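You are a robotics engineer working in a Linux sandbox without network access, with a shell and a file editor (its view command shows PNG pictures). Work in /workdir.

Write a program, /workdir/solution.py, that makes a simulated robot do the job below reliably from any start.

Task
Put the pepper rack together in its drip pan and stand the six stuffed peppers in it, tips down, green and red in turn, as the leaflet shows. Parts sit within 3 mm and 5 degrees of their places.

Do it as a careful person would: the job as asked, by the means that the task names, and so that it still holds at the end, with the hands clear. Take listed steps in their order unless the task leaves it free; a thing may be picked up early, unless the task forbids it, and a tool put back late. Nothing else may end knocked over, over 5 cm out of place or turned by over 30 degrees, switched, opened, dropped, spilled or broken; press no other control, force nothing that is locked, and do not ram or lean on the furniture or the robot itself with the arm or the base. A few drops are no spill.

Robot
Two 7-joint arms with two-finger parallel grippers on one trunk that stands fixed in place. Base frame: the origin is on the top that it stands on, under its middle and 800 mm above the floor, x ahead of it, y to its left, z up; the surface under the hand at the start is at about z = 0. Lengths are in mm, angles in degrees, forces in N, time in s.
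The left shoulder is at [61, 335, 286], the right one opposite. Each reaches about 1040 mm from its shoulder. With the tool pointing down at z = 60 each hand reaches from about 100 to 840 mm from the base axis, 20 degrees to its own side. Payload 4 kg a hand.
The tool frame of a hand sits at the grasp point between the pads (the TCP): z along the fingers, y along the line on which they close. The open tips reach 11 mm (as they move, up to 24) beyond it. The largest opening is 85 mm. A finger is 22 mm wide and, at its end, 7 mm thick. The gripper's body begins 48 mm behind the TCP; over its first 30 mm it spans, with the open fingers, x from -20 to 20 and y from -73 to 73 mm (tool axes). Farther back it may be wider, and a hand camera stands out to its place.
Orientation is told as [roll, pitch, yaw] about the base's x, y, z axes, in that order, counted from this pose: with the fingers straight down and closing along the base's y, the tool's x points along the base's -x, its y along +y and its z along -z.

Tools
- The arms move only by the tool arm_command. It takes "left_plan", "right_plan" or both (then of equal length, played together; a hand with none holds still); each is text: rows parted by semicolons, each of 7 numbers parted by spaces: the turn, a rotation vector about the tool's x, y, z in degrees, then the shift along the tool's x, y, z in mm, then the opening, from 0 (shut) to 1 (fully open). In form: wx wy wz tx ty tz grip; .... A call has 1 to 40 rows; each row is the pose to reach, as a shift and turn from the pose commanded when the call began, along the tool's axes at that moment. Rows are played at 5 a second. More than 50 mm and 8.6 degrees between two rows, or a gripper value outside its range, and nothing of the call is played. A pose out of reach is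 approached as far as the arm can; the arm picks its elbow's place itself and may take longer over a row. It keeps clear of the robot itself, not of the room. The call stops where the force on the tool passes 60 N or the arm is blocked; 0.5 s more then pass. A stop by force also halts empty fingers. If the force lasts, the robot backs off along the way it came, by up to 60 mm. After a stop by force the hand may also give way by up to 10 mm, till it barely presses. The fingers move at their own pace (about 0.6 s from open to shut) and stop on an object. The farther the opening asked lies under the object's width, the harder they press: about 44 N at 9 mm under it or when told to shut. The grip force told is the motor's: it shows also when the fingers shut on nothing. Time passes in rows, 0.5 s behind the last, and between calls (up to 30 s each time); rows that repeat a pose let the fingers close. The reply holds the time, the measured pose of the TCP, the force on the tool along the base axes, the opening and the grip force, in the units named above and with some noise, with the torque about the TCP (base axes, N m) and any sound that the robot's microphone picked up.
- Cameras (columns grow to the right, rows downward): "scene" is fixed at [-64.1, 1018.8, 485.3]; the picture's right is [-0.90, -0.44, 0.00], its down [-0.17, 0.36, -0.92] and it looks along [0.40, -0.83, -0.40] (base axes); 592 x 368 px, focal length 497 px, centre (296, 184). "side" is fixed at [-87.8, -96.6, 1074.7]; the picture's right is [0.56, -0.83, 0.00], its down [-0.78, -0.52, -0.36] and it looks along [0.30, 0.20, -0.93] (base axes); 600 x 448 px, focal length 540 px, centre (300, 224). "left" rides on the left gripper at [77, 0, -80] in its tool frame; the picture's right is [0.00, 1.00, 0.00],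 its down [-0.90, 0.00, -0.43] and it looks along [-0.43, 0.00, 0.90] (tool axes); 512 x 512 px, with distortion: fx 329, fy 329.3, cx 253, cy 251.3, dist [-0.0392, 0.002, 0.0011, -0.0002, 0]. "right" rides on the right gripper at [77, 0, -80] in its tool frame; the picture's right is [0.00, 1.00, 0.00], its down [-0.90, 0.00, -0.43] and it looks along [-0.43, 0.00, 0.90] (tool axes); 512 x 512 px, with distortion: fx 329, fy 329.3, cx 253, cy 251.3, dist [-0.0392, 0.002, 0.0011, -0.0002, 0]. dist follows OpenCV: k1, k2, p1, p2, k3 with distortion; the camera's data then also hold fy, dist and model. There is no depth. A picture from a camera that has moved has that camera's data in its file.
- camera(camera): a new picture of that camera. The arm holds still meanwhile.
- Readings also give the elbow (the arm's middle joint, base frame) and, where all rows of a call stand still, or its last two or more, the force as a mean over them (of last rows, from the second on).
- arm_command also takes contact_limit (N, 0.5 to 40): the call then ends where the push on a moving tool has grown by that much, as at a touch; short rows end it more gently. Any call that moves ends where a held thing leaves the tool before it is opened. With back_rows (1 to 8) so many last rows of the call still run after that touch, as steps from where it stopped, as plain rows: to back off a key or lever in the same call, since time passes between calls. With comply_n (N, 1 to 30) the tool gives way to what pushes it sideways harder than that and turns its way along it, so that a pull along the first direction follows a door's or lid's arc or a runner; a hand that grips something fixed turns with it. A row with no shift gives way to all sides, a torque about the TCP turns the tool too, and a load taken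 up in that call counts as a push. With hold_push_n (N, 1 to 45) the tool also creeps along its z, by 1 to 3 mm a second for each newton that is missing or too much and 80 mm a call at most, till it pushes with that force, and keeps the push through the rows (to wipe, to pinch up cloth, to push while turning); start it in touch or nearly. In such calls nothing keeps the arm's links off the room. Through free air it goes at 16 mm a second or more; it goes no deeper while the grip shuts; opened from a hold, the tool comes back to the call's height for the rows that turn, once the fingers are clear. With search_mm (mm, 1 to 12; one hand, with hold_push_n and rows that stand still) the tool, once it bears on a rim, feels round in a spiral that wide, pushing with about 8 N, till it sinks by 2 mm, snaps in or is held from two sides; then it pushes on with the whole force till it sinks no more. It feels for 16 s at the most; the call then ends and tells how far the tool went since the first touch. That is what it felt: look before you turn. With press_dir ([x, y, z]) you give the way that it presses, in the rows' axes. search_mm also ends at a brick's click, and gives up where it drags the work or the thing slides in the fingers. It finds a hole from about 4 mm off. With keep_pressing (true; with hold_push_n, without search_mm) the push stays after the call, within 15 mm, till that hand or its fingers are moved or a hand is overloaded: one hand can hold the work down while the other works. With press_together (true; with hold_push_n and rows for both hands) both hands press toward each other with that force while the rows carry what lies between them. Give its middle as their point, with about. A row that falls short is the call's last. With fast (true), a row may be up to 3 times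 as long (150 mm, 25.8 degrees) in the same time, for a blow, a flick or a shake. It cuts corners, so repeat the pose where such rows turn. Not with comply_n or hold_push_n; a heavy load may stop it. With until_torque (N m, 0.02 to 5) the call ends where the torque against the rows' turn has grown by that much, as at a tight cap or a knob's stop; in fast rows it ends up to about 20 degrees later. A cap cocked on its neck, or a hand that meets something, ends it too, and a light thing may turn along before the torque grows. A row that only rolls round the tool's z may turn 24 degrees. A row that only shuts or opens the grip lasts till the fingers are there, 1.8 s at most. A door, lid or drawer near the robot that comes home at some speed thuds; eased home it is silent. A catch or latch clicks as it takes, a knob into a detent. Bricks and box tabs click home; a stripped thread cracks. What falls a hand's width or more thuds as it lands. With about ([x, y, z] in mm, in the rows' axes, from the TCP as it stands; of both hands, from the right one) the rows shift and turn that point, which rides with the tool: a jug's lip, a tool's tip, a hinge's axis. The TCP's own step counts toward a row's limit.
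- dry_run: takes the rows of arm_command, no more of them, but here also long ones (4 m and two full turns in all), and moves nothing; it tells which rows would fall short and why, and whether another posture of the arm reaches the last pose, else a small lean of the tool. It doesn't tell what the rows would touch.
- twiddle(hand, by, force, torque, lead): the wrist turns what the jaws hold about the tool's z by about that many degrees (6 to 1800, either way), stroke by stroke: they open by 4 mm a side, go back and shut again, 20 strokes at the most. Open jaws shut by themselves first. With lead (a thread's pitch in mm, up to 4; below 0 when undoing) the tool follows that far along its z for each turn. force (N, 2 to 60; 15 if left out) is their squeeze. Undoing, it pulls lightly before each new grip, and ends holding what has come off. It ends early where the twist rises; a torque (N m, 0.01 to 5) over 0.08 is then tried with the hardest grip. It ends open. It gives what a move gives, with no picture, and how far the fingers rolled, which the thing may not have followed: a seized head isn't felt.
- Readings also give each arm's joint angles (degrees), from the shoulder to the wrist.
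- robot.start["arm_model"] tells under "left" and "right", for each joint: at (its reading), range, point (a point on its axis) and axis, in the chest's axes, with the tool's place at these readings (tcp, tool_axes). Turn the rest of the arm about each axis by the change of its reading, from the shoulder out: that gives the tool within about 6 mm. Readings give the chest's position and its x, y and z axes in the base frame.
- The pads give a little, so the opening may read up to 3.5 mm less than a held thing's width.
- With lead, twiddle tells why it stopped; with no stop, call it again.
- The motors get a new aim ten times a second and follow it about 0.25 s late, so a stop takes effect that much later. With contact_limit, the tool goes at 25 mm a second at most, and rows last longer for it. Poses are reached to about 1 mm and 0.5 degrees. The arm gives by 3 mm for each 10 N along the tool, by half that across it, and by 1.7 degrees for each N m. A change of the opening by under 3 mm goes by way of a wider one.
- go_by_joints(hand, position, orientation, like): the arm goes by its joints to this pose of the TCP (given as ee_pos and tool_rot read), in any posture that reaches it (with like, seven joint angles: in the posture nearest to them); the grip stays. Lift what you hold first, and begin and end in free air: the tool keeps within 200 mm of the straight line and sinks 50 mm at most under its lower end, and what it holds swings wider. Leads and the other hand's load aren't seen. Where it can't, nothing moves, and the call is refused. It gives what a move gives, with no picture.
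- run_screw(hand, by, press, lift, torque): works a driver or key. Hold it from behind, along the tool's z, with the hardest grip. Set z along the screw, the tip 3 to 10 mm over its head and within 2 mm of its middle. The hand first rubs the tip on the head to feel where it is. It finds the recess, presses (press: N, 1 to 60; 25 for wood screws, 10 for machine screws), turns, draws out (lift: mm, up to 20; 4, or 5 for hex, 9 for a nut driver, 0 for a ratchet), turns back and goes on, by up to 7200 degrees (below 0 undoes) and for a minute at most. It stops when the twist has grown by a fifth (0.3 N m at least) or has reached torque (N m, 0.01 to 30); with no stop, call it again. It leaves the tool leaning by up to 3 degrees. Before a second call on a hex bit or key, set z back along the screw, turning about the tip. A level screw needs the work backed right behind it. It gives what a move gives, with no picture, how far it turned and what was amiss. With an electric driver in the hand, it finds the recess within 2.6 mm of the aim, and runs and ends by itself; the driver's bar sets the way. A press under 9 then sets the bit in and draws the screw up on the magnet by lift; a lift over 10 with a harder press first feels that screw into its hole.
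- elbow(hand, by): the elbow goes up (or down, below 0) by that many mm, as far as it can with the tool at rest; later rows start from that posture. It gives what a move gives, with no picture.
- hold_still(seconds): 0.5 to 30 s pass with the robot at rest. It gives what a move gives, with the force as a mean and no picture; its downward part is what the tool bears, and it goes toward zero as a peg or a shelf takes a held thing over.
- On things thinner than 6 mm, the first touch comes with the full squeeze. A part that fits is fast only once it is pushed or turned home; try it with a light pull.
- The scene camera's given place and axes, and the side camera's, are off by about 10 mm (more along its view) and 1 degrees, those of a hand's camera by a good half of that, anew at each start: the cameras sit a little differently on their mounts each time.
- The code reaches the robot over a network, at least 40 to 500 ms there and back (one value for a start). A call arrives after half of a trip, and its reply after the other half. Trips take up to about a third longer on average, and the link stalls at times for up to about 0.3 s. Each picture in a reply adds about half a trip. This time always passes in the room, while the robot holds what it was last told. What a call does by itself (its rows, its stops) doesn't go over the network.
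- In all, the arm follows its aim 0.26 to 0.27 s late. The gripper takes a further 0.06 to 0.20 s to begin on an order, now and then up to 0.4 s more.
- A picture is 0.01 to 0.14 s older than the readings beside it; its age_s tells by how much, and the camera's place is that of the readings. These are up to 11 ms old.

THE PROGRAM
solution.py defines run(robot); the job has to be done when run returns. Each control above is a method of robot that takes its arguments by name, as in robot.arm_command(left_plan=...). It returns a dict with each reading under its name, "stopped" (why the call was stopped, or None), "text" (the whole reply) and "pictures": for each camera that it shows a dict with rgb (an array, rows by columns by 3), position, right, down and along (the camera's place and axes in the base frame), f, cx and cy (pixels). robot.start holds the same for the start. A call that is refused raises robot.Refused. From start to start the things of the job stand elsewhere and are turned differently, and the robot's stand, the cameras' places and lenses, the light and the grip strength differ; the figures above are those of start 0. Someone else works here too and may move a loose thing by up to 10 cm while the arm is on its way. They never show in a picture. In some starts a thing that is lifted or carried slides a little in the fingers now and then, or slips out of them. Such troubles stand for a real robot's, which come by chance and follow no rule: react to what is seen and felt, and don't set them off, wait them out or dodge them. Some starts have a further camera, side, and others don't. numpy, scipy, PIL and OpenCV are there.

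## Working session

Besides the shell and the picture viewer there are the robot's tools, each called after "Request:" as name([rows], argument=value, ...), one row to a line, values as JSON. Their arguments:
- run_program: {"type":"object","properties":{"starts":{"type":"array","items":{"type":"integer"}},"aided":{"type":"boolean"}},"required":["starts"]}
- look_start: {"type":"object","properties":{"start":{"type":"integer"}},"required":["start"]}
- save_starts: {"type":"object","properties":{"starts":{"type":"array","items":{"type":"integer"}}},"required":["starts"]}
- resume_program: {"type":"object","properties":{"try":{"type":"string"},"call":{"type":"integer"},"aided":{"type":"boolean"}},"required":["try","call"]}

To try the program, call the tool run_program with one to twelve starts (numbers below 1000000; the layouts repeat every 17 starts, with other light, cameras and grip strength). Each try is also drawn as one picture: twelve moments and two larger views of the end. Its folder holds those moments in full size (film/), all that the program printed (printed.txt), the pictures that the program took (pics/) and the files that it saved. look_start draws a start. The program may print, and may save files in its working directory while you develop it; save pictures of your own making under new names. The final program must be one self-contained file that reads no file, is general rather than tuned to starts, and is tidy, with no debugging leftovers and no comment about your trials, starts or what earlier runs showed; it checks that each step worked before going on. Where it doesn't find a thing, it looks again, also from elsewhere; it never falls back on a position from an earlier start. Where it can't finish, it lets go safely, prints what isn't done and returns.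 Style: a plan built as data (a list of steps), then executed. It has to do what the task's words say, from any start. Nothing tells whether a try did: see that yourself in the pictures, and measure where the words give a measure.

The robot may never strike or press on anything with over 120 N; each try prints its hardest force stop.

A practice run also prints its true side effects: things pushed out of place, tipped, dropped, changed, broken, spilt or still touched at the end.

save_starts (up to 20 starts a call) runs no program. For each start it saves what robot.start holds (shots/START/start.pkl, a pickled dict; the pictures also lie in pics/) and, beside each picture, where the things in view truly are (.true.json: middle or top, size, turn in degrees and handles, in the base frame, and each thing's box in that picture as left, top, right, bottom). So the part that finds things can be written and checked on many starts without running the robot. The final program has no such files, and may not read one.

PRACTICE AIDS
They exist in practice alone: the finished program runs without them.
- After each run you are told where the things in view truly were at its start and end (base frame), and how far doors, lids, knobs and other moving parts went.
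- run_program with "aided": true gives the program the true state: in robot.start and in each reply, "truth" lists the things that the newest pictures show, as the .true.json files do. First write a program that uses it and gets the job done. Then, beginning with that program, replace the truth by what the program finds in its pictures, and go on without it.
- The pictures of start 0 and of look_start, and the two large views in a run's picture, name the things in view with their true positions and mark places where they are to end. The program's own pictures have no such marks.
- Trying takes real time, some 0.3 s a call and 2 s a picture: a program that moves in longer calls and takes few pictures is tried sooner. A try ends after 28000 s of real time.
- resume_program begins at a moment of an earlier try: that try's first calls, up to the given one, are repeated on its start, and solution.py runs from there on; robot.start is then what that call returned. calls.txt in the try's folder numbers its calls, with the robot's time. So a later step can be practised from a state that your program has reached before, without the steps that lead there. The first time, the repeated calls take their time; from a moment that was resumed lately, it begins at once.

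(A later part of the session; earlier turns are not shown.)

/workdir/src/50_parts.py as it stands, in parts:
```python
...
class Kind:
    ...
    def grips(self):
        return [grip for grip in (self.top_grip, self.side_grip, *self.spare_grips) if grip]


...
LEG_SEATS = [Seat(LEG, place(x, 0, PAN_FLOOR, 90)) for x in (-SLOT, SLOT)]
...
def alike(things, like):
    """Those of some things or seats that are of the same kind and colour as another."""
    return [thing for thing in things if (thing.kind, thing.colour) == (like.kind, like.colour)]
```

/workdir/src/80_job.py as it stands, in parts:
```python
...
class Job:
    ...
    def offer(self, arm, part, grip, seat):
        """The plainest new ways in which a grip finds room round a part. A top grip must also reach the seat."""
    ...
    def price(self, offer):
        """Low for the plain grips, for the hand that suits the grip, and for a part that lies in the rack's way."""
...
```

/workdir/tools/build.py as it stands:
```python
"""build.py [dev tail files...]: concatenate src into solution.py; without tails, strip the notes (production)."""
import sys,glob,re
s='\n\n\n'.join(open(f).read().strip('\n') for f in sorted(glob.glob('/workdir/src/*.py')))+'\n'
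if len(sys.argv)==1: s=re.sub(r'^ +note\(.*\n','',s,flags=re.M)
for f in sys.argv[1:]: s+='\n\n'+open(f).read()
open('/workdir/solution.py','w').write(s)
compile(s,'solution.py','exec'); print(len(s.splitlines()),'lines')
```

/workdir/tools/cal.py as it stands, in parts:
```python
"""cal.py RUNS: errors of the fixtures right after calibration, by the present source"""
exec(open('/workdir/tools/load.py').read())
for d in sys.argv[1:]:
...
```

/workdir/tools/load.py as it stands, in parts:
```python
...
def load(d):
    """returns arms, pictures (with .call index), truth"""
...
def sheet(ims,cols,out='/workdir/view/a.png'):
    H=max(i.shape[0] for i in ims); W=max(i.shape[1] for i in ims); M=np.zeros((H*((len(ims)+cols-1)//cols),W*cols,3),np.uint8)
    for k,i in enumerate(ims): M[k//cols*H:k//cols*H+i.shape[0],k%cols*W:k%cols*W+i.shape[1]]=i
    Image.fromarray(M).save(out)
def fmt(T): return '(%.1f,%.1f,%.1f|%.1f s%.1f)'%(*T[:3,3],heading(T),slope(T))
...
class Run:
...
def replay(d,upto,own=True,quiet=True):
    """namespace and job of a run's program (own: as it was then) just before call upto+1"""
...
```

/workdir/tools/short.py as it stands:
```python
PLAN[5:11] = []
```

View /workdir/runs/031_start10009/film.png

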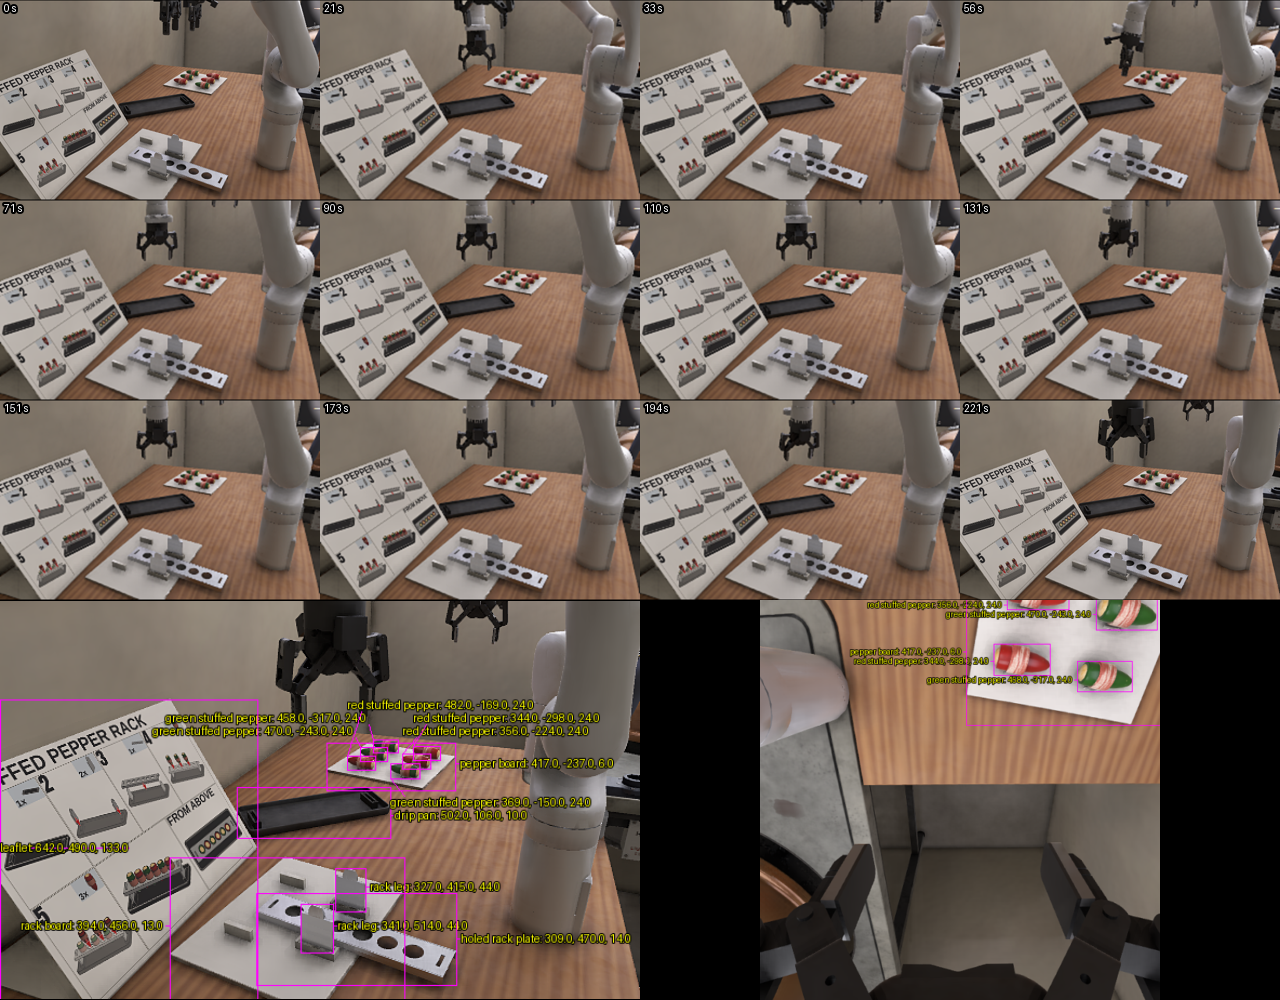

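```bash
cd /workdir && cp solution.py /tmp/prod_031.py && cp -r src src_bak_0340 && cat > tools/few.py <<'E'
ATTEMPTS = 2
E
python3 tools/build.py tools/short.py tools/few.py tools/rec.py tools/dev.py && cat src/40_arm.py
```

```text
2037 lines


# ---------------------------------------------------------------------------------------------
# An arm and its basic moves
# ---------------------------------------------------------------------------------------------

FULL_OPENING = 85.0


class Arm:
    """One arm: its readings, the part in its hand (posed in the tool frame) and its commands."""

    def __init__(self, robot, name):
        self.robot, self.name, self.chain = robot, name, Chain(robot.start, name)
        self.mount, self.other = CAMERA_MOUNT, None
        self.load = self.grip = self.way_out = None
        self._read(robot.start)
        self.aim, self.opening = self.pose, min(self.width, FULL_OPENING)

    def _read(self, reply):
        axes = Rotation.from_euler("xyz", reply[f"{self.name}_tool_rot"], degrees=True).as_matrix()
        self.pose = pose_of(axes, reply[f"{self.name}_ee_pos"]) @ TOOL_DOWN
        self.joints = np.array(reply[f"{self.name}_joint angles"], float)
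        self.width = float(reply[f"{self.name}_width"])

    def _call(self, command, target, **arguments):
        """Send a command and take in its reply. Tells whether the command was cut short.

        Rows count from the commanded pose, which is not told. Short moves land closest to it, so
        their readings do the most to keep the aim true.
        """
        try:
            reply = command(**arguments)
        except self.robot.Refused as refusal:
            raise Trouble(f"the {self.name} arm refused a move: {refusal}") from refusal
        self._read(reply)
        self.other._read(reply)
        short = any("out of reach" in key for key in reply)
        trust = 1 if short or reply["stopped"] else 0.6 if 3 < distance(target, self.aim) < 40 else 0.15
        self.aim = between(target, self.pose, trust)
        for arm in (self, self.other):
            if arm.load and arm.width < arm.opening + 1:
                lost, arm.load = arm.load, None
                raise Trouble(f"the {lost.kind.name} slipped out of the {arm.name} hand")
        if short:
            raise Trouble(f"the {self.name} arm fell short of its aim")
        return bool(reply["stopped"])

    def _rows(self, poses, step):
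        """Rows of at most a step each along some poses: as many as one call takes, and the poses left over."""
        marks = np.array([np.zeros(6)] + [untwist(inverse(self.aim) @ pose) for pose in poses])
        count = 1 + max(1, np.argmax(np.r_[np.linalg.norm(marks[1:, :3], axis=1) > 170, True]))
        changes = np.diff(marks[:count], axis=0)
        lengths = np.maximum(np.linalg.norm(changes[:, :3], axis=1) / 8, np.linalg.norm(changes[:, 3:], axis=1) / step)
        ends = np.r_[0, np.cumsum(lengths + 1e-6)]
        stops = np.linspace(0, ends[-1], int(np.ceil(ends[-1])) + 1)[1:39]
        rows = np.transpose([np.interp(stops, ends, column) for column in marks[:count].T])
        return rows, poses[int((ends[1:] < stops[-1] + 1e-9).sum()):]

    def _play(self, rows, **options):
        plan = "; ".join(" ".join(f"{value:.3f}" for value in (*row, self.opening / FULL_OPENING)) for row in rows)
        return self._call(self.robot.arm_command, self.aim @ twist(rows[-1]), **{f"{self.name}_plan": plan}, **options)

    def move(self, *poses, step=40.0):
        """Go through free air, in straight lines from pose to pose."""
        while len(poses):
            rows, poses = self._rows(poses, step)
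            if self._play(rows if len(poses) else np.r_[rows, rows[-1:], rows[-1:]]):
                raise Trouble(f"the {self.name} arm was stopped on its way")

    def come_down(self, goal, height):
        """Go to some height over a goal by two short moves, which set the aim true."""
        for extra in (7, 0):
            self.move(raised(goal, height + extra))

    def feel(self, *poses, force, step=4.0):
        """Go slowly through some poses, up to a touch of the given force. Tells whether there was one."""
        while len(poses):
            rows, poses = self._rows(poses, step)
            if self._play(rows, contact_limit=force):
                return True
        return False

    def work_in(self, goal, figure, push):
        """While a part bears on a rim above its goal, press it down lightly and slide it along ever wider figures."""
        for size in (1, 1.5, 2):
            if self.pose[2, 3] > goal[2, 3] + 2.5:
                offsets = (goal - self.aim)[:3, 3] + np.r_[size * figure, np.zeros((3, 3))]
                shifts = (offsets * (X + Y)) @ self.aim[:3, :3]
                self._play(np.c_[0 * shifts, shifts], hold_push_n=push, press_dir=(-self.aim[2, :3]).tolist())
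                self.aim = raised(self.aim, self.pose[2, 3] - self.aim[2, 3])
                note("worked in", size, (self.pose - goal)[:3, 3])

    def centre_load(self, goal):
        """Nudge the part in the hand sideways till it is over a goal."""
        for _ in range(3):
            error = (goal - self.carried().pose)[:3, 3] * (X + Y)
            if np.linalg.norm(error) > 0.8:
                self.move(shift(0.8 * error) @ self.aim)

    def back_out(self):
        """Return to free air from close work."""
        if self.way_out:
            self.move(*self.way_out, step=15.0)
        self.way_out = None

    def swing(self, posture):
        """Go by the joints to a posture."""
        target = self.chain.forward(posture[None])[0][0]
        angles = Rotation.from_matrix((target @ TOOL_DOWN)[:3, :3]).as_euler("xyz", degrees=True)
        if self._call(self.robot.go_by_joints, target, hand=self.name, position=target[:3, 3].tolist(),
                      orientation=angles.tolist(), like=posture.tolist()):
            raise Trouble(f"the {self.name} arm was stopped on its way")
        self._call(self.robot.hold_still, self.aim, seconds=0.5)

    def set_fingers(self, opening):
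        if abs(opening - self.opening) > 0.5:
            self.opening = opening
            self._play(np.zeros((2, 6)))

    def let_go(self):
        self.load = None
        self.set_fingers(self.grip.opening)

    def look(self):
        return Picture(self.robot.camera(camera=self.name)["pictures"][self.name], self)

    def balls(self, posture=None):
        """Balls for the links and the hand, as the arm stands or in another posture."""
        tools, points, _ = self.chain.forward((self.joints if posture is None else posture)[None])
        return np.r_[self.chain.link_balls(points)[0], moved_balls(tools[0], hand_balls(self.width))]

    def carried(self):
        """The part in the hand, posed in the base frame."""
        return replace(self.load, pose=self.pose @ self.load.pose)


# ---------------------------------------------------------------------------------------------
# Choosing postures and routes
# ---------------------------------------------------------------------------------------------

SWIVELS = (-50, -25, 0, 25)
TRAVEL_MARGIN = 18.0
TABLE_TOP = block((-500, 1500), (-1500, 1500), (-100, 0))
MAST = block((-150, 85), (-50, 50), (0, 125)), block((-150, 30), (-40, 40), (0, 900))
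BEHIND_AND_BESIDE = block((-400, -120), (-1500, 1500), (0, 900)), block((-400, 1500), (-1200, -800), (0, 900))


class Planner:
    """Rates the courses that an arm might take among the room's furniture and the things on the table.

    A course is a list of tool poses: the arm travels to the first and goes on in straight lines.
    An arm that is alone has only the other arm's foot to keep clear of.
    """

    def __init__(self, arm, furniture, things, grip=None, load=None, alone=False):
        self.arm, self.chain = arm, arm.chain
        self.furniture, self.things = [*MAST, *BEHIND_AND_BESIDE, *furniture], [TABLE_TOP, *things]
        self.hand = np.r_[hand_balls(grip.opening + 4), hand_balls(grip.width)] if grip else hand_balls(arm.width)
        load = load or arm.load
        self.load = moved_balls(load.pose, load.kind.balls) if load else np.zeros((0, 4))
        self.others = arm.other.balls()[:6 if alone else None] * [1, 1, 1, 1.25]

    def gaps(self, postures, with_load):
        """For each posture: the room left towards furniture and robot, and towards table and things."""
        tools, points, _ = self.chain.forward(postures)
        links, hand = self.chain.link_balls(points), moved_balls(tools, np.r_[self.hand, self.load])
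        moving = np.concatenate([links[:, 7:], hand], axis=1)
        wide = [box.gap(moving) - 8 for box in self.furniture]
        wide += [gap_between(moving, self.others), gap_between(hand, links[:, :10]) - 12]
        bare = moving if with_load else moving[:, :moving.shape[1] - len(self.load)]
        return np.min(wide, axis=0), np.min([box.gap(bare) for box in self.things], axis=0)

    def hand_room(self, tools):
        """For each tool pose: the room between the bare hand and whatever is on the table."""
        hand = moved_balls(tools, self.hand)
        return np.min([box.gap(hand) for box in self.things], axis=0)

    def _costs(self, postures, courses):
        """The cost of going along each course from a posture at its start: infinite where it can't be done."""
        worst = np.full((3, len(postures)), np.inf)
        for index in range(courses.shape[1]):
            postures, reached = self.chain.follow(postures, courses[:, index], 5 if index else 1)
            play = np.where(reached, self.chain.play(postures), -1)
            worst = np.minimum(worst, [play, *self.gaps(postures, False)])
        play, wide, close = worst
        costs = np.maximum(14 - play, 0) / 2 + np.maximum(40 - wide, 0) / 8 + np.maximum(4 - close, 0) / 2
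        return np.where((play > 3) & (wide > 0) & (close > 0.3), costs, np.inf)

    def rate(self, courses):
        """For each course: its cost, in about the seconds that it takes, and the best posture to start it in."""
        courses = np.repeat(np.array(courses), len(SWIVELS), axis=0)
        swivels = np.resize(SWIVELS, len(courses))
        postures, reached = self.chain.solve(courses[:, 0], swivels)
        costs = np.abs(postures - self.arm.joints).max(axis=1) / 40 + np.abs(swivels + 10) / 40
        usable = reached & (self.chain.play(postures) > 3)
        costs[~usable] = np.inf
        if usable.any():
            costs[usable] += self._costs(postures[usable], courses[usable])
        best = costs.reshape(-1, len(SWIVELS)).argmin(axis=1) + np.arange(0, len(costs), len(SWIVELS))
        return costs[best], postures[best]

    def _clear(self, path):
        gaps = np.min(self.gaps(path, True), axis=0) - TRAVEL_MARGIN
        left, ahead = (np.cumsum(np.r_[0, np.abs(np.diff(way, axis=0)).max(axis=1)]) for way in (path, path[::-1]))
        allowed = np.minimum(np.minimum(gaps[0] + left / 2, gaps[-1] + ahead[::-1] / 2) - 2, 0)
        return (gaps >= allowed).all() and self.chain.play(path[1:]).min() > min(2, self.chain.play(path[0]) - 1)

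    def _detours(self, posture):
        """A posture, and some near it with the tool raised, drawn back or taken towards the arm's own side."""
        tool = self.chain.forward(posture[None])[0][0]
        aside = np.sign(self.chain.points[0, 1]) * Y
        offsets = [50 * Z, -100 * tool[:3, 2], 120 * Z, 110 * aside + 30 * Z, 110 * (aside - X) + 60 * Z, 220 * Z]
        postures, reached = self.chain.follow(np.tile(posture, (len(offsets), 1)),
                                              np.array([shift(offset) @ tool for offset in offsets]), 8)
        return [[]] + [[detour] for detour in postures[reached]]

    def _routes(self, goal):
        """Lists of postures from here to a goal, the shortest first."""
        start = self.arm.joints
        homes = [[]] + [[np.r_[0, 5, 0, 105, 0, 70, roll]] for roll in np.linspace(start[6], goal[6], 3)]
        routes = [[start, *out, *home, *back, goal]
                  for out, home, back in product(self._detours(start), homes, self._detours(goal))]
        return sorted(routes, key=lambda route: np.linalg.norm(np.diff(route, axis=0), axis=1).sum() + 5 * len(route))

    def _glides(self, tools, course, goal):
        """Whether rows along some tool poses keep clear and end in a posture about as good as the goal."""
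        path = [self.arm.joints]
        for tool in tools:
            posture, reached = self.chain.follow(path[-1][None], tool, 2)
            if not reached[0]:
                return False
            path.append(posture[0])
        got, planned = self._costs(np.array([path[-1], goal]), np.array([course, course]))
        elbows = self.chain.forward(np.array([path[-1], goal]))[1][:, 3]
        return self._clear(np.array(path)) and got < planned + 2.5 and np.linalg.norm(elbows[0] - elbows[1]) < 170

    def travel(self, courses, extra_costs=0.0):
        """Go to the start of the best course that can be reached. Returns its index."""
        costs, postures = self.rate(courses)
        costs = costs + extra_costs
        for index in np.argsort(costs)[:min(8, np.isfinite(costs).sum())]:
            for route in self._routes(postures[index]):
                stretches = [np.linspace(first, second, int(np.abs(second - first).max() / 3) + 2)[1:]
                             for first, second in zip(route, route[1:])]
                path = np.concatenate([route[:1], *stretches])
                if not self._clear(path):
                    continue
                tools = [*self.chain.forward(path[1:])[0][:-1], courses[index][0]]
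                if self._glides(tools, courses[index], route[-1]):
                    self.arm.move(*tools)
                else:
                    for posture in route[1:]:
                        self.arm.swing(posture)
                return index
        raise NoWay(f"the {self.arm.name} arm has no clear way to its goal")


def viewpoint(target, reach, yaw, slant):
    """The tool pose whose camera sees a point from some way off, looking down at a slant from the vertical."""
    tool = turn(yaw * Z) @ TOOL_DOWN @ turn((CAMERA_TILT - slant - 5) * Y)
    spot = carry(tool @ CAMERA_MOUNT @ turn(5 * X), reach * Z)
    return shift(target - spot) @ tool
```

Request:
run_program(starts=[10009], aided=true)

```text
start 10009: the program ran to its end; ended at 79 s after 28 calls; force stops 0; side effects: none; picture: runs/032_start10009/film.png
truly, at the start (base frame, mm): drip pan middle [502.0, 106.0, 10.0], turned 41.0 degrees; rack leg middle [341.0, 514.0, 44.0], turned -98.0 degrees; rack leg middle [327.0, 415.0, 44.0], turned -98.0 degrees; holed rack plate middle [309.0, 470.0, 14.0], turned 171.0 degrees; green stuffed pepper middle [369.0, -150.0, 24.0], turned -99.0 degrees; red stuffed pepper middle [356.0, -224.0, 24.0], turned -99.0 degrees; green stuffed pepper middle [470.0, -243.0, 24.0], turned -99.0 degrees; red stuffed pepper middle [344.0, -298.0, 24.0], turned -99.0 degrees; green stuffed pepper middle [458.0, -317.0, 24.0], turned -99.0 degrees; red stuffed pepper middle [482.0, -169.0, 24.0], turned -99.0 degrees; pepper board middle [417.0, -237.0, 6.0], turned -99.0 degrees; rack board middle [394.0, 456.0, 13.0], turned -98.0 degrees; leaflet middle [642.0, 490.0, 133.0], turned -90.0 degrees
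truly, at the end (base frame, mm): drip pan middle [502.0, 106.0, 10.0], turned 41.0 degrees; rack leg middle [341.0, 514.0, 44.0], turned -98.0 degrees; rack leg middle [327.0, 415.0, 44.0], turned -98.0 degrees; holed rack plate middle [309.0, 470.0, 14.0], turned 171.0 degrees; green stuffed pepper middle [369.0, -150.0, 24.0], turned -99.0 degrees; red stuffed pepper middle [356.0, -224.0, 24.0], turned -99.0 degrees; green stuffed pepper middle [470.0, -243.0, 24.0], turned -99.0 degrees; red stuffed pepper middle [344.0, -298.0, 24.0], turned -99.0 degrees; green stuffed pepper middle [458.0, -317.0, 24.0], turned -99.0 degrees; red stuffed pepper middle [482.0, -169.0, 24.0], turned -99.0 degrees; rack board middle [394.0, 456.0, 13.0], turned -98.0 degrees; leaflet middle [642.0, 490.0, 133.0], turned -90.0 degrees; pepper board middle [417.0, -237.0, 6.0], turned -99.0 degrees
stand leg 1 in its socket: the left arm cannot reach its goal
stand leg 1 in its socket: the left arm cannot reach its goal
not done: stand leg 1 in its socket
not done: stand leg 2 in its socket
not done: lay the plate over the tabs
```

```bash
cd /workdir && grep -v '^   \[' runs/032_start10009/trace.txt | cut -c1-200; cat > /tmp/d.py <<'E'
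exec(open('/workdir/tools/load.py').read())
m,job=replay('032_start10009',18,own=False)
t=job.table
print('wall',t.wall,'leaflet',t.leaflet and fmt(t.leaflet.pose),'pan',fmt(t.pan.pose),'board',fmt(t.rack_board.pose))
for p in t.loose: print(p.kind.name,p.sure,fmt(p.pose))
seat=m.LEG_SEATS[0]
for arm in job.arms:
  for part in m.alike(t.loose,seat):
    for grip in part.kind.grips():
        o=job.offer(arm,part,grip,seat)
        if len(o.tools): print(arm.name,fmt(part.pose),grip is part.kind.top_grip,len(o.tools),o.costs.min(),job.price(o))
E
python3 /tmp/d.py
```

```text
== find the pan and the parts
found  plate (305.2,474.2,8.6|170.5 s1.0) 0.74/232 #3
== set the cameras true
found  plate (309.3,469.9,19.9|170.6 s0.3) 0.80/230 #35
mounts [array([ -0.2,   0.1,   0. ,  -4.9,  -4.4, -12.7]), array([  0.3,  -0.2,   0.4,   1.2,   0.7, -13.9])] (502.1,106.5,0.0|41.4 s0.0)
== stand leg 1 in its socket
!! the left arm cannot reach its goal
found  plate (308.9,469.6,19.7|170.7 s1.9) 0.89/279 #50
confirm pan (501.4,107.0,0.0|41.5 s0.0) -> (501.6,106.5,0.0|41.5 s0.0) 1.00/132 #62
measure plate (0.7,0.6,2.5|-0.0 s0.2) 0.29/293 #63
measure leg (-0.1,-0.1,-0.3|-0.0 s2.2) 0.23/26 #64
measure leg (0.1,-0.3,0.4|-0.0 s4.0) 0.34/29 #65
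== stand leg 1 in its socket
!! the left arm cannot reach its goal
stand leg 1 in its socket: the left arm cannot reach its goal
wall 735.0 leaflet (302.5,-157.5,0.0|-10.0 s0.0) pan (502.1,106.5,0.0|41.4 s0.0) board (394.1,455.5,0.0|-98.1 s0.0)
plate False (309.3,469.9,19.9|170.6 s0.3)
leg True (341.7,513.4,8.0|-8.1 s0.0)
leg True (327.7,414.4,8.0|-8.1 s0.0)
left (341.7,513.4,8.0|-8.1 s0.0) True 22 inf inf
left (327.7,414.4,8.0|-8.1 s0.0) True 22 inf inf
right (341.7,513.4,8.0|-8.1 s0.0) True 22 inf inf
right (327.7,414.4,8.0|-8.1 s0.0) True 22 inf inf
```

```bash
cd /workdir && cat src/60_search.py; grep -n -i -B1 -A6 leaflet src/50_parts.py
```

```text
# ---------------------------------------------------------------------------------------------
# Searching the table
# ---------------------------------------------------------------------------------------------

CELL = 2.5
MAP_X, MAP_Y = np.arange(40, 840, CELL), np.arange(-700, 760, CELL)
EDGE_BINS = 8


def colour_classes(rgb):
    red, green, blue = np.moveaxis(rgb, -1, 0)
    total = np.maximum(red + green + blue, 1)
    warmth, share = (red - blue) / total, (green - blue) / np.maximum(red - blue, 1)
    grey = (np.abs(warmth) < 0.11) & (green < 1.15 * red)
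    return {"wood": (warmth > 0.14) & (share > 0.25) & (share < 0.6) & (red < 1.9 * green),
            "grey": grey, "dark": grey & (total < 270), "pale": grey & (total > 330),
            "green": (green > 1.1 * red) & (green > 1.2 * blue),
            "red": (red > 1.65 * green) & (share < 0.13) & (red > 50),
            "cream": (warmth > 0.05) & (share > 0.5) & (red > green) & (total > 480),
            "bacon": (warmth > 0.08) & (red > 140) & (share > 0.11) & (share < 0.31)}


def bright_lines(rgb):
    return np.clip(cv2.morphologyEx(rgb[..., 2].copy(), cv2.MORPH_TOPHAT, np.ones((5, 5))) / 50, 0, 1)


def edge_classes(rgb):
    """For each of some directions: how clearly an edge faces that way."""
    smooth = cv2.GaussianBlur(rgb, (0, 0), 0.6)
    along_x, along_y = (cv2.Sobel(smooth, cv2.CV_32F, *order) / 8 for order in ((0, 1), (1, 0)))
    doubled = ((along_x + 1j * along_y) ** 2).mean(axis=2)
    strength = np.clip(np.abs(doubled) ** 0.5 / 5 - 0.4, 0, 1)
    return {index: strength * np.cos(np.angle(doubled) - 2 * np.pi * index / EDGE_BINS) for index in range(EDGE_BINS)}


def edge_bin(angles):
    return np.round(np.asarray(angles) / 180 * EDGE_BINS).astype(int) % EDGE_BINS


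class TopView:
    """Pictures laid onto a level plane, as maps of colour classes and of edge directions."""

    def __init__(self, pictures, height, hidden_by=()):
        self.height = height
        points = np.dstack(np.meshgrid(MAP_X, MAP_Y, [height], indexing="ij"))
        sums, weights = {}, 1e-9
        for picture in pictures:
            pixels = np.clip(picture.project(points), -9, 999)
            seen = picture.sample(picture.free_view(hidden_by), pixels)
            weight = seen * (300 / np.linalg.norm(points - picture.camera[:3, 3], axis=2)).astype(np.float32) ** 6
            rgb = picture.sample(picture.rgb, pixels)
            for name, layer in {**colour_classes(rgb), **edge_classes(rgb), "line": bright_lines(rgb)}.items():
                sums[name] = sums.get(name, 0) + weight * layer
            weights = weights + weight
        self.layers = {name: (layer / weights).astype(np.float32) for name, layer in sums.items()}

    def search(self, pattern, yaws, least, count=1, near=None):
        """The poses where a pattern scores best, and no less than some least score: anywhere, or near a point.

        A pattern lists (layer, weight, points). Points on the layer "edge" carry the angle of their normal.
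        """
        border = int(max(np.linalg.norm(points[:, :2], axis=1).max() for _, _, points in pattern) / CELL) + 2
        padded = {name: np.pad(cv2.GaussianBlur(layer, (0, 0), 0.7), border) for name, layer in self.layers.items()}
        best, best_yaw = np.zeros((2, len(MAP_X), len(MAP_Y)), np.float32)
        for yaw in yaws:
            score = np.zeros_like(best)
            for layer, weight, points in pattern:
                cells = np.round(carry(turn(yaw * Z), points)[:, :2] / CELL).astype(int) + border
                names = edge_bin(points[:, 2] + yaw) if layer == "edge" else [layer] * len(points)
                total = np.zeros_like(best)
                for name, (row, column) in zip(names, cells):
                    total += padded[name][row:row + len(MAP_X), column:column + len(MAP_Y)]
                score += total * (weight / len(points))
            best_yaw[score > best] = yaw
            best = np.maximum(best, score)
        if near is not None:
            best[np.hypot(MAP_X[:, None] - near[0], MAP_Y - near[1]) > 70] = 0
        poses = []
        while len(poses) < count and best.max() >= least:
            row, column = np.unravel_index(best.argmax(), best.shape)
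            poses.append(place(MAP_X[row], MAP_Y[column], self.height, best_yaw[row, column]))
            cv2.circle(best, (int(column), int(row)), int(27 / CELL), 0, -1)
        return poses

    def far_edge(self):
        """How far ahead the table top reaches, at the least, where its end is in sight."""
        wood = cv2.blur(self.layers["wood"], (41, 3)) > 0.6
        ends = MAP_X[::-1][wood[::-1].argmax(axis=0)]
        return float(np.percentile(ends[wood.any(axis=0) & (np.abs(MAP_Y + 150) < 250)], 60))


def frame_points(length, width, spacing=14.0):
    """Points round a rectangle, each with the angle of its normal."""
    xs, ys = (np.linspace(-side / 2, side / 2, int(side / spacing) + 2)[1:-1] for side in (length, width))
    return np.r_[grid(xs, (-width / 2, width / 2), [90]), grid((-length / 2, length / 2), ys, [0])]


def slab_pattern(layer, length, width):
    return [(layer, 0.5, frame_points(length - 14, width - 14)), ("wood", 0.5, frame_points(length + 16, width + 16))]


def pepper_pattern(colour):
    """A pepper lying with the middle of its bacon band at the origin and its stem end towards -y."""
    return [(colour, 0.45, np.r_[grid((-5, 0, 5), (17, 23, 29), [0]), grid([0], [35], [0])]),
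            (colour, 0.3, grid((-8, 0, 8), (-17, -22), [0])),
            ("bacon", 0.25, grid((-10, 0, 10), (-5, 0, 5), [0])),
            (colour, -0.4, np.r_[grid((-9, 0, 9), (-4, 4, -35), [0]), grid((-17, 17), (23, 35), [0])])]


def tip_pattern(colour):
    """A pepper that stands on its head."""
    return [(colour, 1.0, SPOT), (colour, -1.0, ring(20, 0, 12))]


def stuffing_pattern(colour):
    """A pepper that stands tip down."""
    return [("cream", 0.45, SPOT), (colour, 0.8, ring(13, 0, 12)), (colour, -0.4, ring(3, 0, 4))]


SPOT = grid((-4, 0, 4), (-4, 0, 4), [0])
HOLE_RIMS = np.c_[np.concatenate([ring(13.5, 0, 8) + x * X for x in HOLES])[:, :2], np.arange(48) * 45]
PLATE_PATTERN = [("edge", 0.5, HOLE_RIMS),
                 ("edge", 0.25, frame_points(276, 56)),
                 ("grey", 0.25, grid(np.linspace(-130, 130, 11), (-21, 21), [0]))]
FLAT_LEG_PATTERN = [("edge", 0.5, np.r_[grid((-23, 23), range(-18, 30, 8), [0]), grid(range(-16, 17, 8), [32], [90])]),
                    ("edge", 0.3, np.r_[grid((-19, -15, 15, 19), [-24], [90]), grid((-11, 11), (-28, -32), [0]),
                                        grid((-3, 3), [-40], [90])]),
                    ("grey", 0.2, np.r_[grid((-17, 0, 17), (-18, 4, 26), [0]), grid((-4, 4), [-31], [0])])]
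EDGEWISE_LEG_PATTERN = [("line", 1.0, grid([0], range(-24, 25, 6), [0])),
                        ("line", -0.7, grid([0], (-66, -58, 36, 44), [0])),
                        ("edge", 0.3, grid((-3, 3), range(-24, 25, 8), [0])),
                        ("edge", -0.3, grid((-3, 3), (-60, 40), [0]))]
LEAFLET_PATTERN = [("pale", 0.4, grid((8, 16), np.linspace(-200, 200, 21), [0])),
                   ("wood", 0.4, grid([-7], np.linspace(-200, 200, 21), [0])),
                   ("wood", 0.2, grid((0, 8), (-224, 224), [0]))]


@dataclass
class Clue:
    """How to find a kind of thing: by a level pattern at some height, on which the thing has a certain pose.

    Up to a count of places with some least score are taken as guesses, which may be off by the play.
    A part that has strayed may have the pattern at other heights, and tilted about its x and y axes.
    """
    kind: Kind
    pattern: list
    height: float
    pose: np.ndarray
    yaws: range
    least: float = 0.6
    play: tuple = (0, 0, 3, 6, 6, 0)
    count: int = 1
    colour: str = ""
    shape: Shape = None
    stray_heights: tuple = ()
    stray_tilts: tuple = ((0,), (0,))

    def __post_init__(self):
        self.shape = self.shape or self.kind.shape

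    def guesses(self, pictures, hidden_by=(), near=None):
        spots = TopView(pictures, self.height, hidden_by).search(self.pattern, self.yaws, self.least, self.count, near)
        return [Thing(self.kind, spot @ self.pose, self.colour) for spot in spots]

    def refit(self, pose, pictures, hidden_by=(), reaches=(8, 5, 3, 2), play=None):
        return fit_shape(self.shape, pose, pictures, play or self.play, reaches, hidden_by, inverse(self.pose))

    def locate(self, near, pictures, hidden_by):
        """The best fit, in any pose near some point, to close pictures from several sides."""
        poses = []
        for picture in pictures:
            eye = picture.camera[:3, 3]
            for thing in self.guesses([picture], hidden_by, near)[:2]:
                spot = thing.pose @ inverse(self.pose)
                ray = (eye - spot[:3, 3]) / (eye[2] - self.height)
                poses += [shift((height - self.height) * ray) @ spot @ turn((*tilt, 0)) @ self.pose
                          for height, *tilt in product(self.stray_heights, *self.stray_tilts)]
        masks = [picture.free_view(hidden_by) for picture in pictures]
        poses.sort(key=lambda pose: -closeness(self.shape, pose, pictures, masks))
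        play = (8, 8 * (self.kind is not PEPPER), 5, 5, 5, 5)
        return best_of([self.refit(pose, pictures, hidden_by, (10, 6, 4, 3, 2), play) for pose in poses[:12]])


PAN_CLUE = Clue(PAN, slab_pattern("dark", 296, 116), 12, shift(-12 * Z), range(0, 180, 3))
RACK_BOARD_CLUE = Clue(RACK_BOARD, slab_pattern("pale", 290, 220), 8, shift(-8 * Z), range(0, 180, 3))
PEPPER_BOARD_CLUE = Clue(PEPPER_BOARD, slab_pattern("pale", 250, 250), 8, shift(-8 * Z), range(0, 90, 3))
LEAFLET_CLUE = Clue(LEAFLET, LEAFLET_PATTERN, 0, np.eye(4), range(-44, 45, 2), least=0.4)
FLAT_LEG_CLUE = Clue(LEG, FLAT_LEG_PATTERN, 10, LYING @ shift(0, -2, -32), range(0, 360, 5),
                     least=0.3, play=(0, 0, 4, 4, 4, 0), count=3, shape=LYING_LEG,
                     stray_heights=(4, 8, 12, 18, 25, 32), stray_tilts=(both_ways(15), both_ways(15)))
EDGEWISE_LEG_CLUE = Clue(LEG, EDGEWISE_LEG_PATTERN, 50, LYING @ turn(90 * Z) @ shift(-23, 0, -28), range(0, 360, 5),
                         least=0.5, play=(2, 2, 4, 4, 4, 2), count=4, shape=EDGEWISE_LEG,
                         stray_heights=(46, 51, 56, 62), stray_tilts=(both_ways(15, 30), both_ways(20)))
PLATE_CLUES = [Clue(PLATE, PLATE_PATTERN, height, np.eye(4), range(0, 180, 2),
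                    least=0.3, play=(2, 2, 2, 5, 5, 5), count=2,
                    stray_heights=(height - 7, height, height + 7), stray_tilts=(both_ways(15), both_ways(6, 13)))
               for height in (17, 35, 53, 71)]
UPTURNED_PLATE_CLUE = replace(PLATE_CLUES[0], height=6, pose=UPSIDE_DOWN, shape=CHANNEL, stray_heights=(2, 7, 12, 20))
LYING_PEPPER_CLUES = [Clue(PEPPER, pepper_pattern(colour), 22, LYING @ shift(-11 * Z), range(0, 360, 10),
                           least=0.4, play=(2, 0, 8, 4, 4, 0.7), count=3, colour=colour,
                           stray_heights=(17, 21, 25, 33, 45, 60, 72, 80), stray_tilts=(both_ways(15, 35), (0,)))
                      for colour in COLOURS]
STANDING_PEPPER_CLUES = [Clue(PEPPER, pattern(colour), height, pose, range(1),
                              least=0.55, play=(1, 1, 0, 5, 5, 1), count=3, colour=colour,
                              stray_heights=(height, height + 7, height + PLATE_TOP))
                         for colour in COLOURS
                         for pattern, height, pose in ((tip_pattern, 55, turn(180 * X) @ shift(17 * Z)),
                                                       (stuffing_pattern, 70, shift(-38 * Z)))]


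def clues_to(part):
    """The clues to a part, with the one first that suits it as it lies."""
    if part.kind is LEG:
        return [EDGEWISE_LEG_CLUE if abs(part.pose[2, 0]) > 0.6 else FLAT_LEG_CLUE]
    if part.kind is PLATE:
        return [UPTURNED_PLATE_CLUE] if slope(part.pose) > 90 else PLATE_CLUES
    clues = alike(LYING_PEPPER_CLUES + STANDING_PEPPER_CLUES, part)
    return sorted(clues, key=lambda clue: abs(slope(clue.pose) - slope(part.pose)))


def nearest_turn(pose, like):
    """Of a pose and its half turn about z, the one that is turned more like another."""
    return pose if pose[:3, 0] @ like[:3, 0] >= 0 else pose @ HALF_TURN


# ---------------------------------------------------------------------------------------------
# Setting the cameras true
# ---------------------------------------------------------------------------------------------

def adjust_mounts(landmarks, sightings, reach):
    """Move the cameras on their mounts, and the landmarks on the table, till the sighted edges agree.

    A sighting is a landmark and its match in a picture.
    """
    arms = list(dict.fromkeys(match.picture.arm for _, match in sightings))
    play = np.r_[np.tile([1, 1, 1, 6, 6, 10], len(arms)), np.tile([0, 0, 3, 10, 10, 0], len(landmarks))]

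    def posed(values):
        changes = [twist(six) for six in (values * play).reshape(-1, 6)]
        return ({arm: CAMERA_MOUNT @ change for arm, change in zip(arms, changes)},
                {thing: thing.pose @ change for thing, change in zip(landmarks, changes[len(arms):])})

    def residuals(values):
        mounts, poses = posed(values)
        return np.concatenate([match.gaps(poses[thing], match.picture.tool @ mounts[match.picture.arm]) * match.weights
                               for thing, match in sightings])

    start = np.concatenate([untwist(inverse(CAMERA_MOUNT) @ arm.mount) for arm in arms])
    values = np.r_[start / play[:len(start)], np.zeros(6 * len(landmarks))]
    mounts, poses = posed(narrow_down(residuals, values, reach))
    for arm, mount in mounts.items():
        arm.mount = mount
    for thing, pose in poses.items():
        thing.pose = pose


def calibrate_cameras(pan, boards, pictures):
    """Find how the hand cameras truly sit, from pictures of the pan and the boards."""
    sightings = []
    for picture in pictures:
        fit = fit_shape(PAN.shape, pan.pose, [picture], (2, 2, 4, 10, 10, 20), (30, 20, 12, 6, 3, 2))
        if fit.good(0.45, 120):
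            sightings.append((pan, Match(picture, PAN.shape, fit.pose, 2, picture.free_view())))
    if any(sum(match.picture.arm is picture.arm for _, match in sightings) < 2 for picture in pictures):
        raise Trouble("the pan was not seen well enough to set the cameras true")
    adjust_mounts([pan], sightings, 30)
    for reach in (10, 5, 3, 2):
        sightings = [(thing, Match(picture, thing.kind.shape, thing.pose, reach, picture.free_view()))
                     for thing in (pan, *boards) for picture in pictures]
        sightings = [(thing, match) for thing, match in sightings if len(match.points) > 25]
        adjust_mounts([pan, *boards], sightings, reach)
    matches = [match for thing, match in sightings if thing is pan and match.count > 120]
    if min((match.agreeing(pan.pose) / match.count for match in matches), default=0) < 0.4:
        raise Trouble("the pictures of the pan do not agree")
128-
129:LEAFLET_LEAN = turn(26.7 * Y)
130:LEAFLET = Kind("leaflet", Shape([carry(LEAFLET_LEAN, grid((0, 1), (-210, 210), (0, 297)))]),
131:               [block((0, 130), (-212, 212), (0, 299)).moved(LEAFLET_LEAN)])
132-
133-LEG_HEIGHT = 72.0
134-FLAT_DEPTHS = (6, 4, 2.5, 1.5, 1, 0.3)
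135-LEG_BY_TAB = Grip((0, 0, 55), TOOL_DOWN, width=4, opening=30, squeeze=0, depths=(12,),
136-                  leans=both_ways(9, 16, 23, 30, 42), flips=EITHER_WAY)
137-LEG_BY_EDGES = Grip((0, 0, 28), FROM_THE_SIDE, width=46, opening=55, squeeze=30, depths=FLAT_DEPTHS,
```

```bash
cd /workdir && cat > /tmp/d2.py <<'E'
exec(open('/workdir/tools/load.py').read())
r=Run('032_start10009')
ps=[r.P[c] for c in sorted(r.P)]
print(sorted(r.P))
sheet([np.clip(p.rgb,0,255).astype(np.uint8) for p in ps[:3]],3)
E
python3 /tmp/d2.py; ls runs | wc -l; ls runs/*/log.pkl | wc -l; du -sh runs
```

```text
[2, 4, 6, 8, 10, 16, 18, 20, 22, 24, 26]
107
95
6.0G	runs
```

View /workdir/view/a.png

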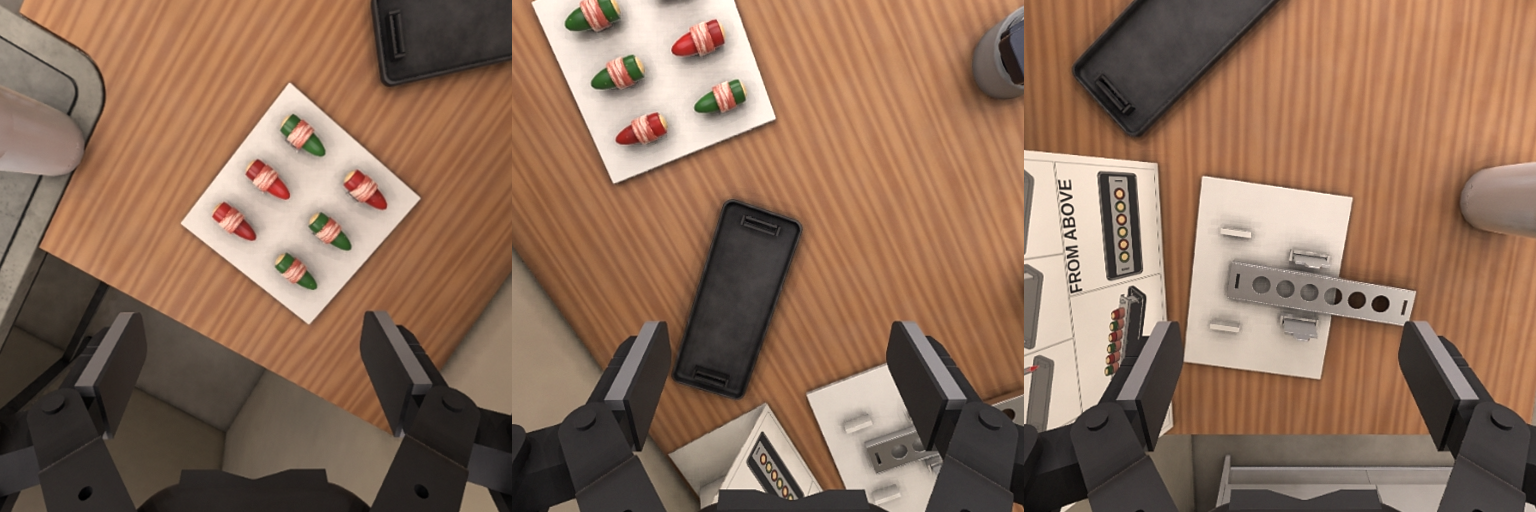

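```bash
cd /workdir && grep -n "def free_view" -A22 src/30_vision.py; cat > tools/leaflet.py <<'E'
exec(open('/workdir/tools/load.py').read())
import os
out=[]
for f in sorted(glob.glob('/workdir/runs/*/fits.pkl')):
    d=f.split('/')[-2]
    try:
        A,P,T=load(d); F=pickle.load(open(f,'rb'))
    except Exception as e: print(d,e); continue
    st=pickle.load(open(f'/workdir/runs/{d}/log.pkl','rb'))[0]
    if len(P)<7: continue
    tr=[t for t in T+list(st.get('truth',[])) if t['name']=='leaflet']
    by={p.call:p for p in P}
    for x in F:
        for c,m in zip(x['calls'],x['mounts']):
            if c in by: by[c].arm.mount=m
    out.append(dict(d=d,truth=tr[0] if tr else None,pics=[(p.arm.name,p.tool,p.arm.mount) for p in P[:3]]))
    print(d,tr and (tr[0]['centre'],tr[0].get('turn_deg',tr[0].get('turn'))),[fmt(p.tool) for p in P[:3]],flush=True)
E
timeout 550 python3 tools/leaflet.py 2>&1 | cut -c1-170 | awk 'NR%4==1'
```

```text
57:    def free_view(self, hidden_by=()):
58-        """The mask of the pixels that neither the robot nor any of some convex solids covers."""
59-        mask = np.zeros(self.size[::-1], np.uint8)
60-        mask[4:-4, 4:-4] = 1
61-        camera = self.camera
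62-        for solid in self.fingers + list(hidden_by):
63-            if hull := hull_of(self, camera, solid):
64-                cv2.fillConvexPoly(mask, hull[1].round().astype(np.int32), 0)
65-        for ball in self.links[self.links[:, 3] >= 20]:
66-            rim = ball[:3] + ring(ball[3], 0, 12) @ camera[:3, :3].T
67-            if (ball[:3] - camera[:3, 3]) @ camera[:3, 2] > ball[3]:
68-                cv2.fillConvexPoly(mask, self.project(rim).astype(np.int32), 0)
69-        return cv2.erode(mask, np.ones((3, 3), np.uint8))
70-
71-    def sample(self, image, pixels):
72-        pixels = pixels.astype(np.float32)
73-        return cv2.remap(image, pixels[..., 0], pixels[..., 1], cv2.INTER_LINEAR)
74-
75-    def find_edges(self, pixels, normals, reach, contrast):
76-        """Along each normal: the offset of the most telling edge within reach, and its strength."""
77-        steps = np.arange(-reach - 2.5, reach + 2.51, 0.5)
78-        profiles = self.sample(self.rgb, pixels[:, None] + steps[None, :, None] * normals[:, None])
79-        slopes = 2 * gaussian_filter1d(profiles, 1.5, axis=1, order=1)
010_start0 ([519.0, 463.0, 133.0], None) ['(382.9,-296.9,341.2|150.1 s164.4)', '(412.5,37.6,341.1|-150.0 s164.3)', '(377.6,382.7,340.6|-120.0 s164.4)']
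012_start0 ([519.0, 463.0, 133.0], None) ['(382.6,-297.1,341.4|150.0 s164.5)', '(412.3,37.0,341.0|-150.0 s164.5)', '(377.2,382.8,340.1|-120.2 s164.8)']
013_start40 ([544.0, 465.0, 133.0], None) ['(383.8,-299.2,339.9|149.9 s164.6)', '(412.9,38.8,337.4|-149.8 s164.5)', '(376.7,382.7,340.3|-120.0 s164.4)']
013_start44 ([642.0, 290.0, 133.0], None) ['(376.4,-277.5,341.3|-120.1 s164.8)', '(413.6,37.1,340.8|-150.2 s164.3)', '(375.1,383.3,341.3|-119.9 s164.7)']
016_start24 ([553.0, 436.0, 133.0], None) ['(380.4,-294.7,380.1|150.2 s164.7)', '(407.3,34.1,381.5|-150.1 s164.6)', '(376.0,378.2,381.0|-119.9 s164.5)']
016_start47 ([642.0, 490.0, 133.0], None) ['(378.4,-296.0,378.8|150.2 s164.5)', '(409.4,34.4,383.4|-150.0 s164.4)', '(375.7,380.6,380.9|-120.1 s164.6)']
017_start49 ([591.0, 297.0, 133.0], None) ['(376.3,-279.3,380.3|-120.2 s164.5)', '(409.4,36.3,380.3|-150.1 s164.7)', '(374.8,379.0,382.1|-120.1 s164.4)']
018_start49 ([591.0, 297.0, 133.0], None) ['(376.2,-279.3,380.1|-120.0 s164.6)', '(409.1,36.0,380.2|-150.0 s164.5)', '(374.9,379.3,382.1|-119.9 s164.7)']
018_start53 ([577.0, 416.0, 133.0], None) ['(379.5,-296.2,379.4|150.0 s164.5)', '(409.2,33.7,382.0|-150.2 s164.7)', '(376.5,381.1,379.3|-120.1 s164.4)']
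019_start56 ([637.0, 485.0, 133.0], None) ['(379.0,-296.3,379.4|150.1 s164.5)', '(409.1,35.5,380.2|-150.1 s164.7)', '(376.7,378.3,379.3|-119.8 s164.5)']
020_start60 ([570.0, 417.0, 133.0], None) ['(378.9,-294.5,382.1|150.2 s164.6)', '(410.3,39.9,381.8|-150.1 s164.5)', '(374.6,379.6,380.0|-120.1 s164.5)']
020_start64 ([642.0, 490.0, 133.0], None) ['(375.0,-300.1,382.8|120.0 s164.7)', '(407.3,36.5,379.6|-150.2 s164.6)', '(375.5,377.6,380.7|-119.9 s164.8)']
021_start66 ([591.0, 297.0, 133.0], None) ['(374.5,-281.5,380.1|-120.0 s164.7)', '(409.6,35.4,381.2|-150.1 s164.7)', '(376.0,379.8,380.2|-119.8 s164.6)']
023_start65 ([534.0, 389.0, 133.0], None) ['(360.7,-284.1,380.2|-30.1 s164.6)', '(395.1,19.7,381.2|59.9 s164.7)', '(370.7,358.3,379.9|89.9 s164.2)']
024_start72 ([592.0, 390.0, 133.0], None) ['(375.3,-280.2,380.0|-120.1 s164.6)', '(408.8,35.7,381.1|-150.1 s164.6)', '(376.8,379.0,380.9|-120.2 s164.8)']
028_start71 ([551.0, 406.0, 133.0], None) ['(375.7,-280.8,380.9|-120.0 s164.5)', '(408.9,36.2,380.9|-150.2 s164.6)', '(375.8,379.7,380.3|-119.9 s164.6)']
028_start76 ([642.0, 390.0, 133.0], None) ['(376.2,-282.0,380.2|-119.9 s164.5)', '(410.4,36.7,379.9|-150.2 s164.6)', '(375.8,379.1,381.2|-120.1 s164.5)']
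030_start79 ([642.0, 490.0, 133.0], None) ['(377.9,-294.3,379.1|150.0 s164.6)', '(409.0,38.9,379.5|-150.0 s164.7)', '(374.3,377.3,379.0|-120.0 s164.6)']
030_start83 ([591.0, 297.0, 133.0], None) ['(374.7,-280.0,380.0|-120.2 s164.7)', '(409.0,36.5,380.5|-150.1 s164.4)', '(374.7,379.9,380.5|-119.9 s164.5)']
030_start87 ([577.0, 416.0, 133.0], None) ['(378.7,-295.1,380.9|150.0 s164.6)', '(409.3,35.3,380.5|-150.1 s164.5)', '(374.6,381.3,380.4|-120.1 s164.6)']
```

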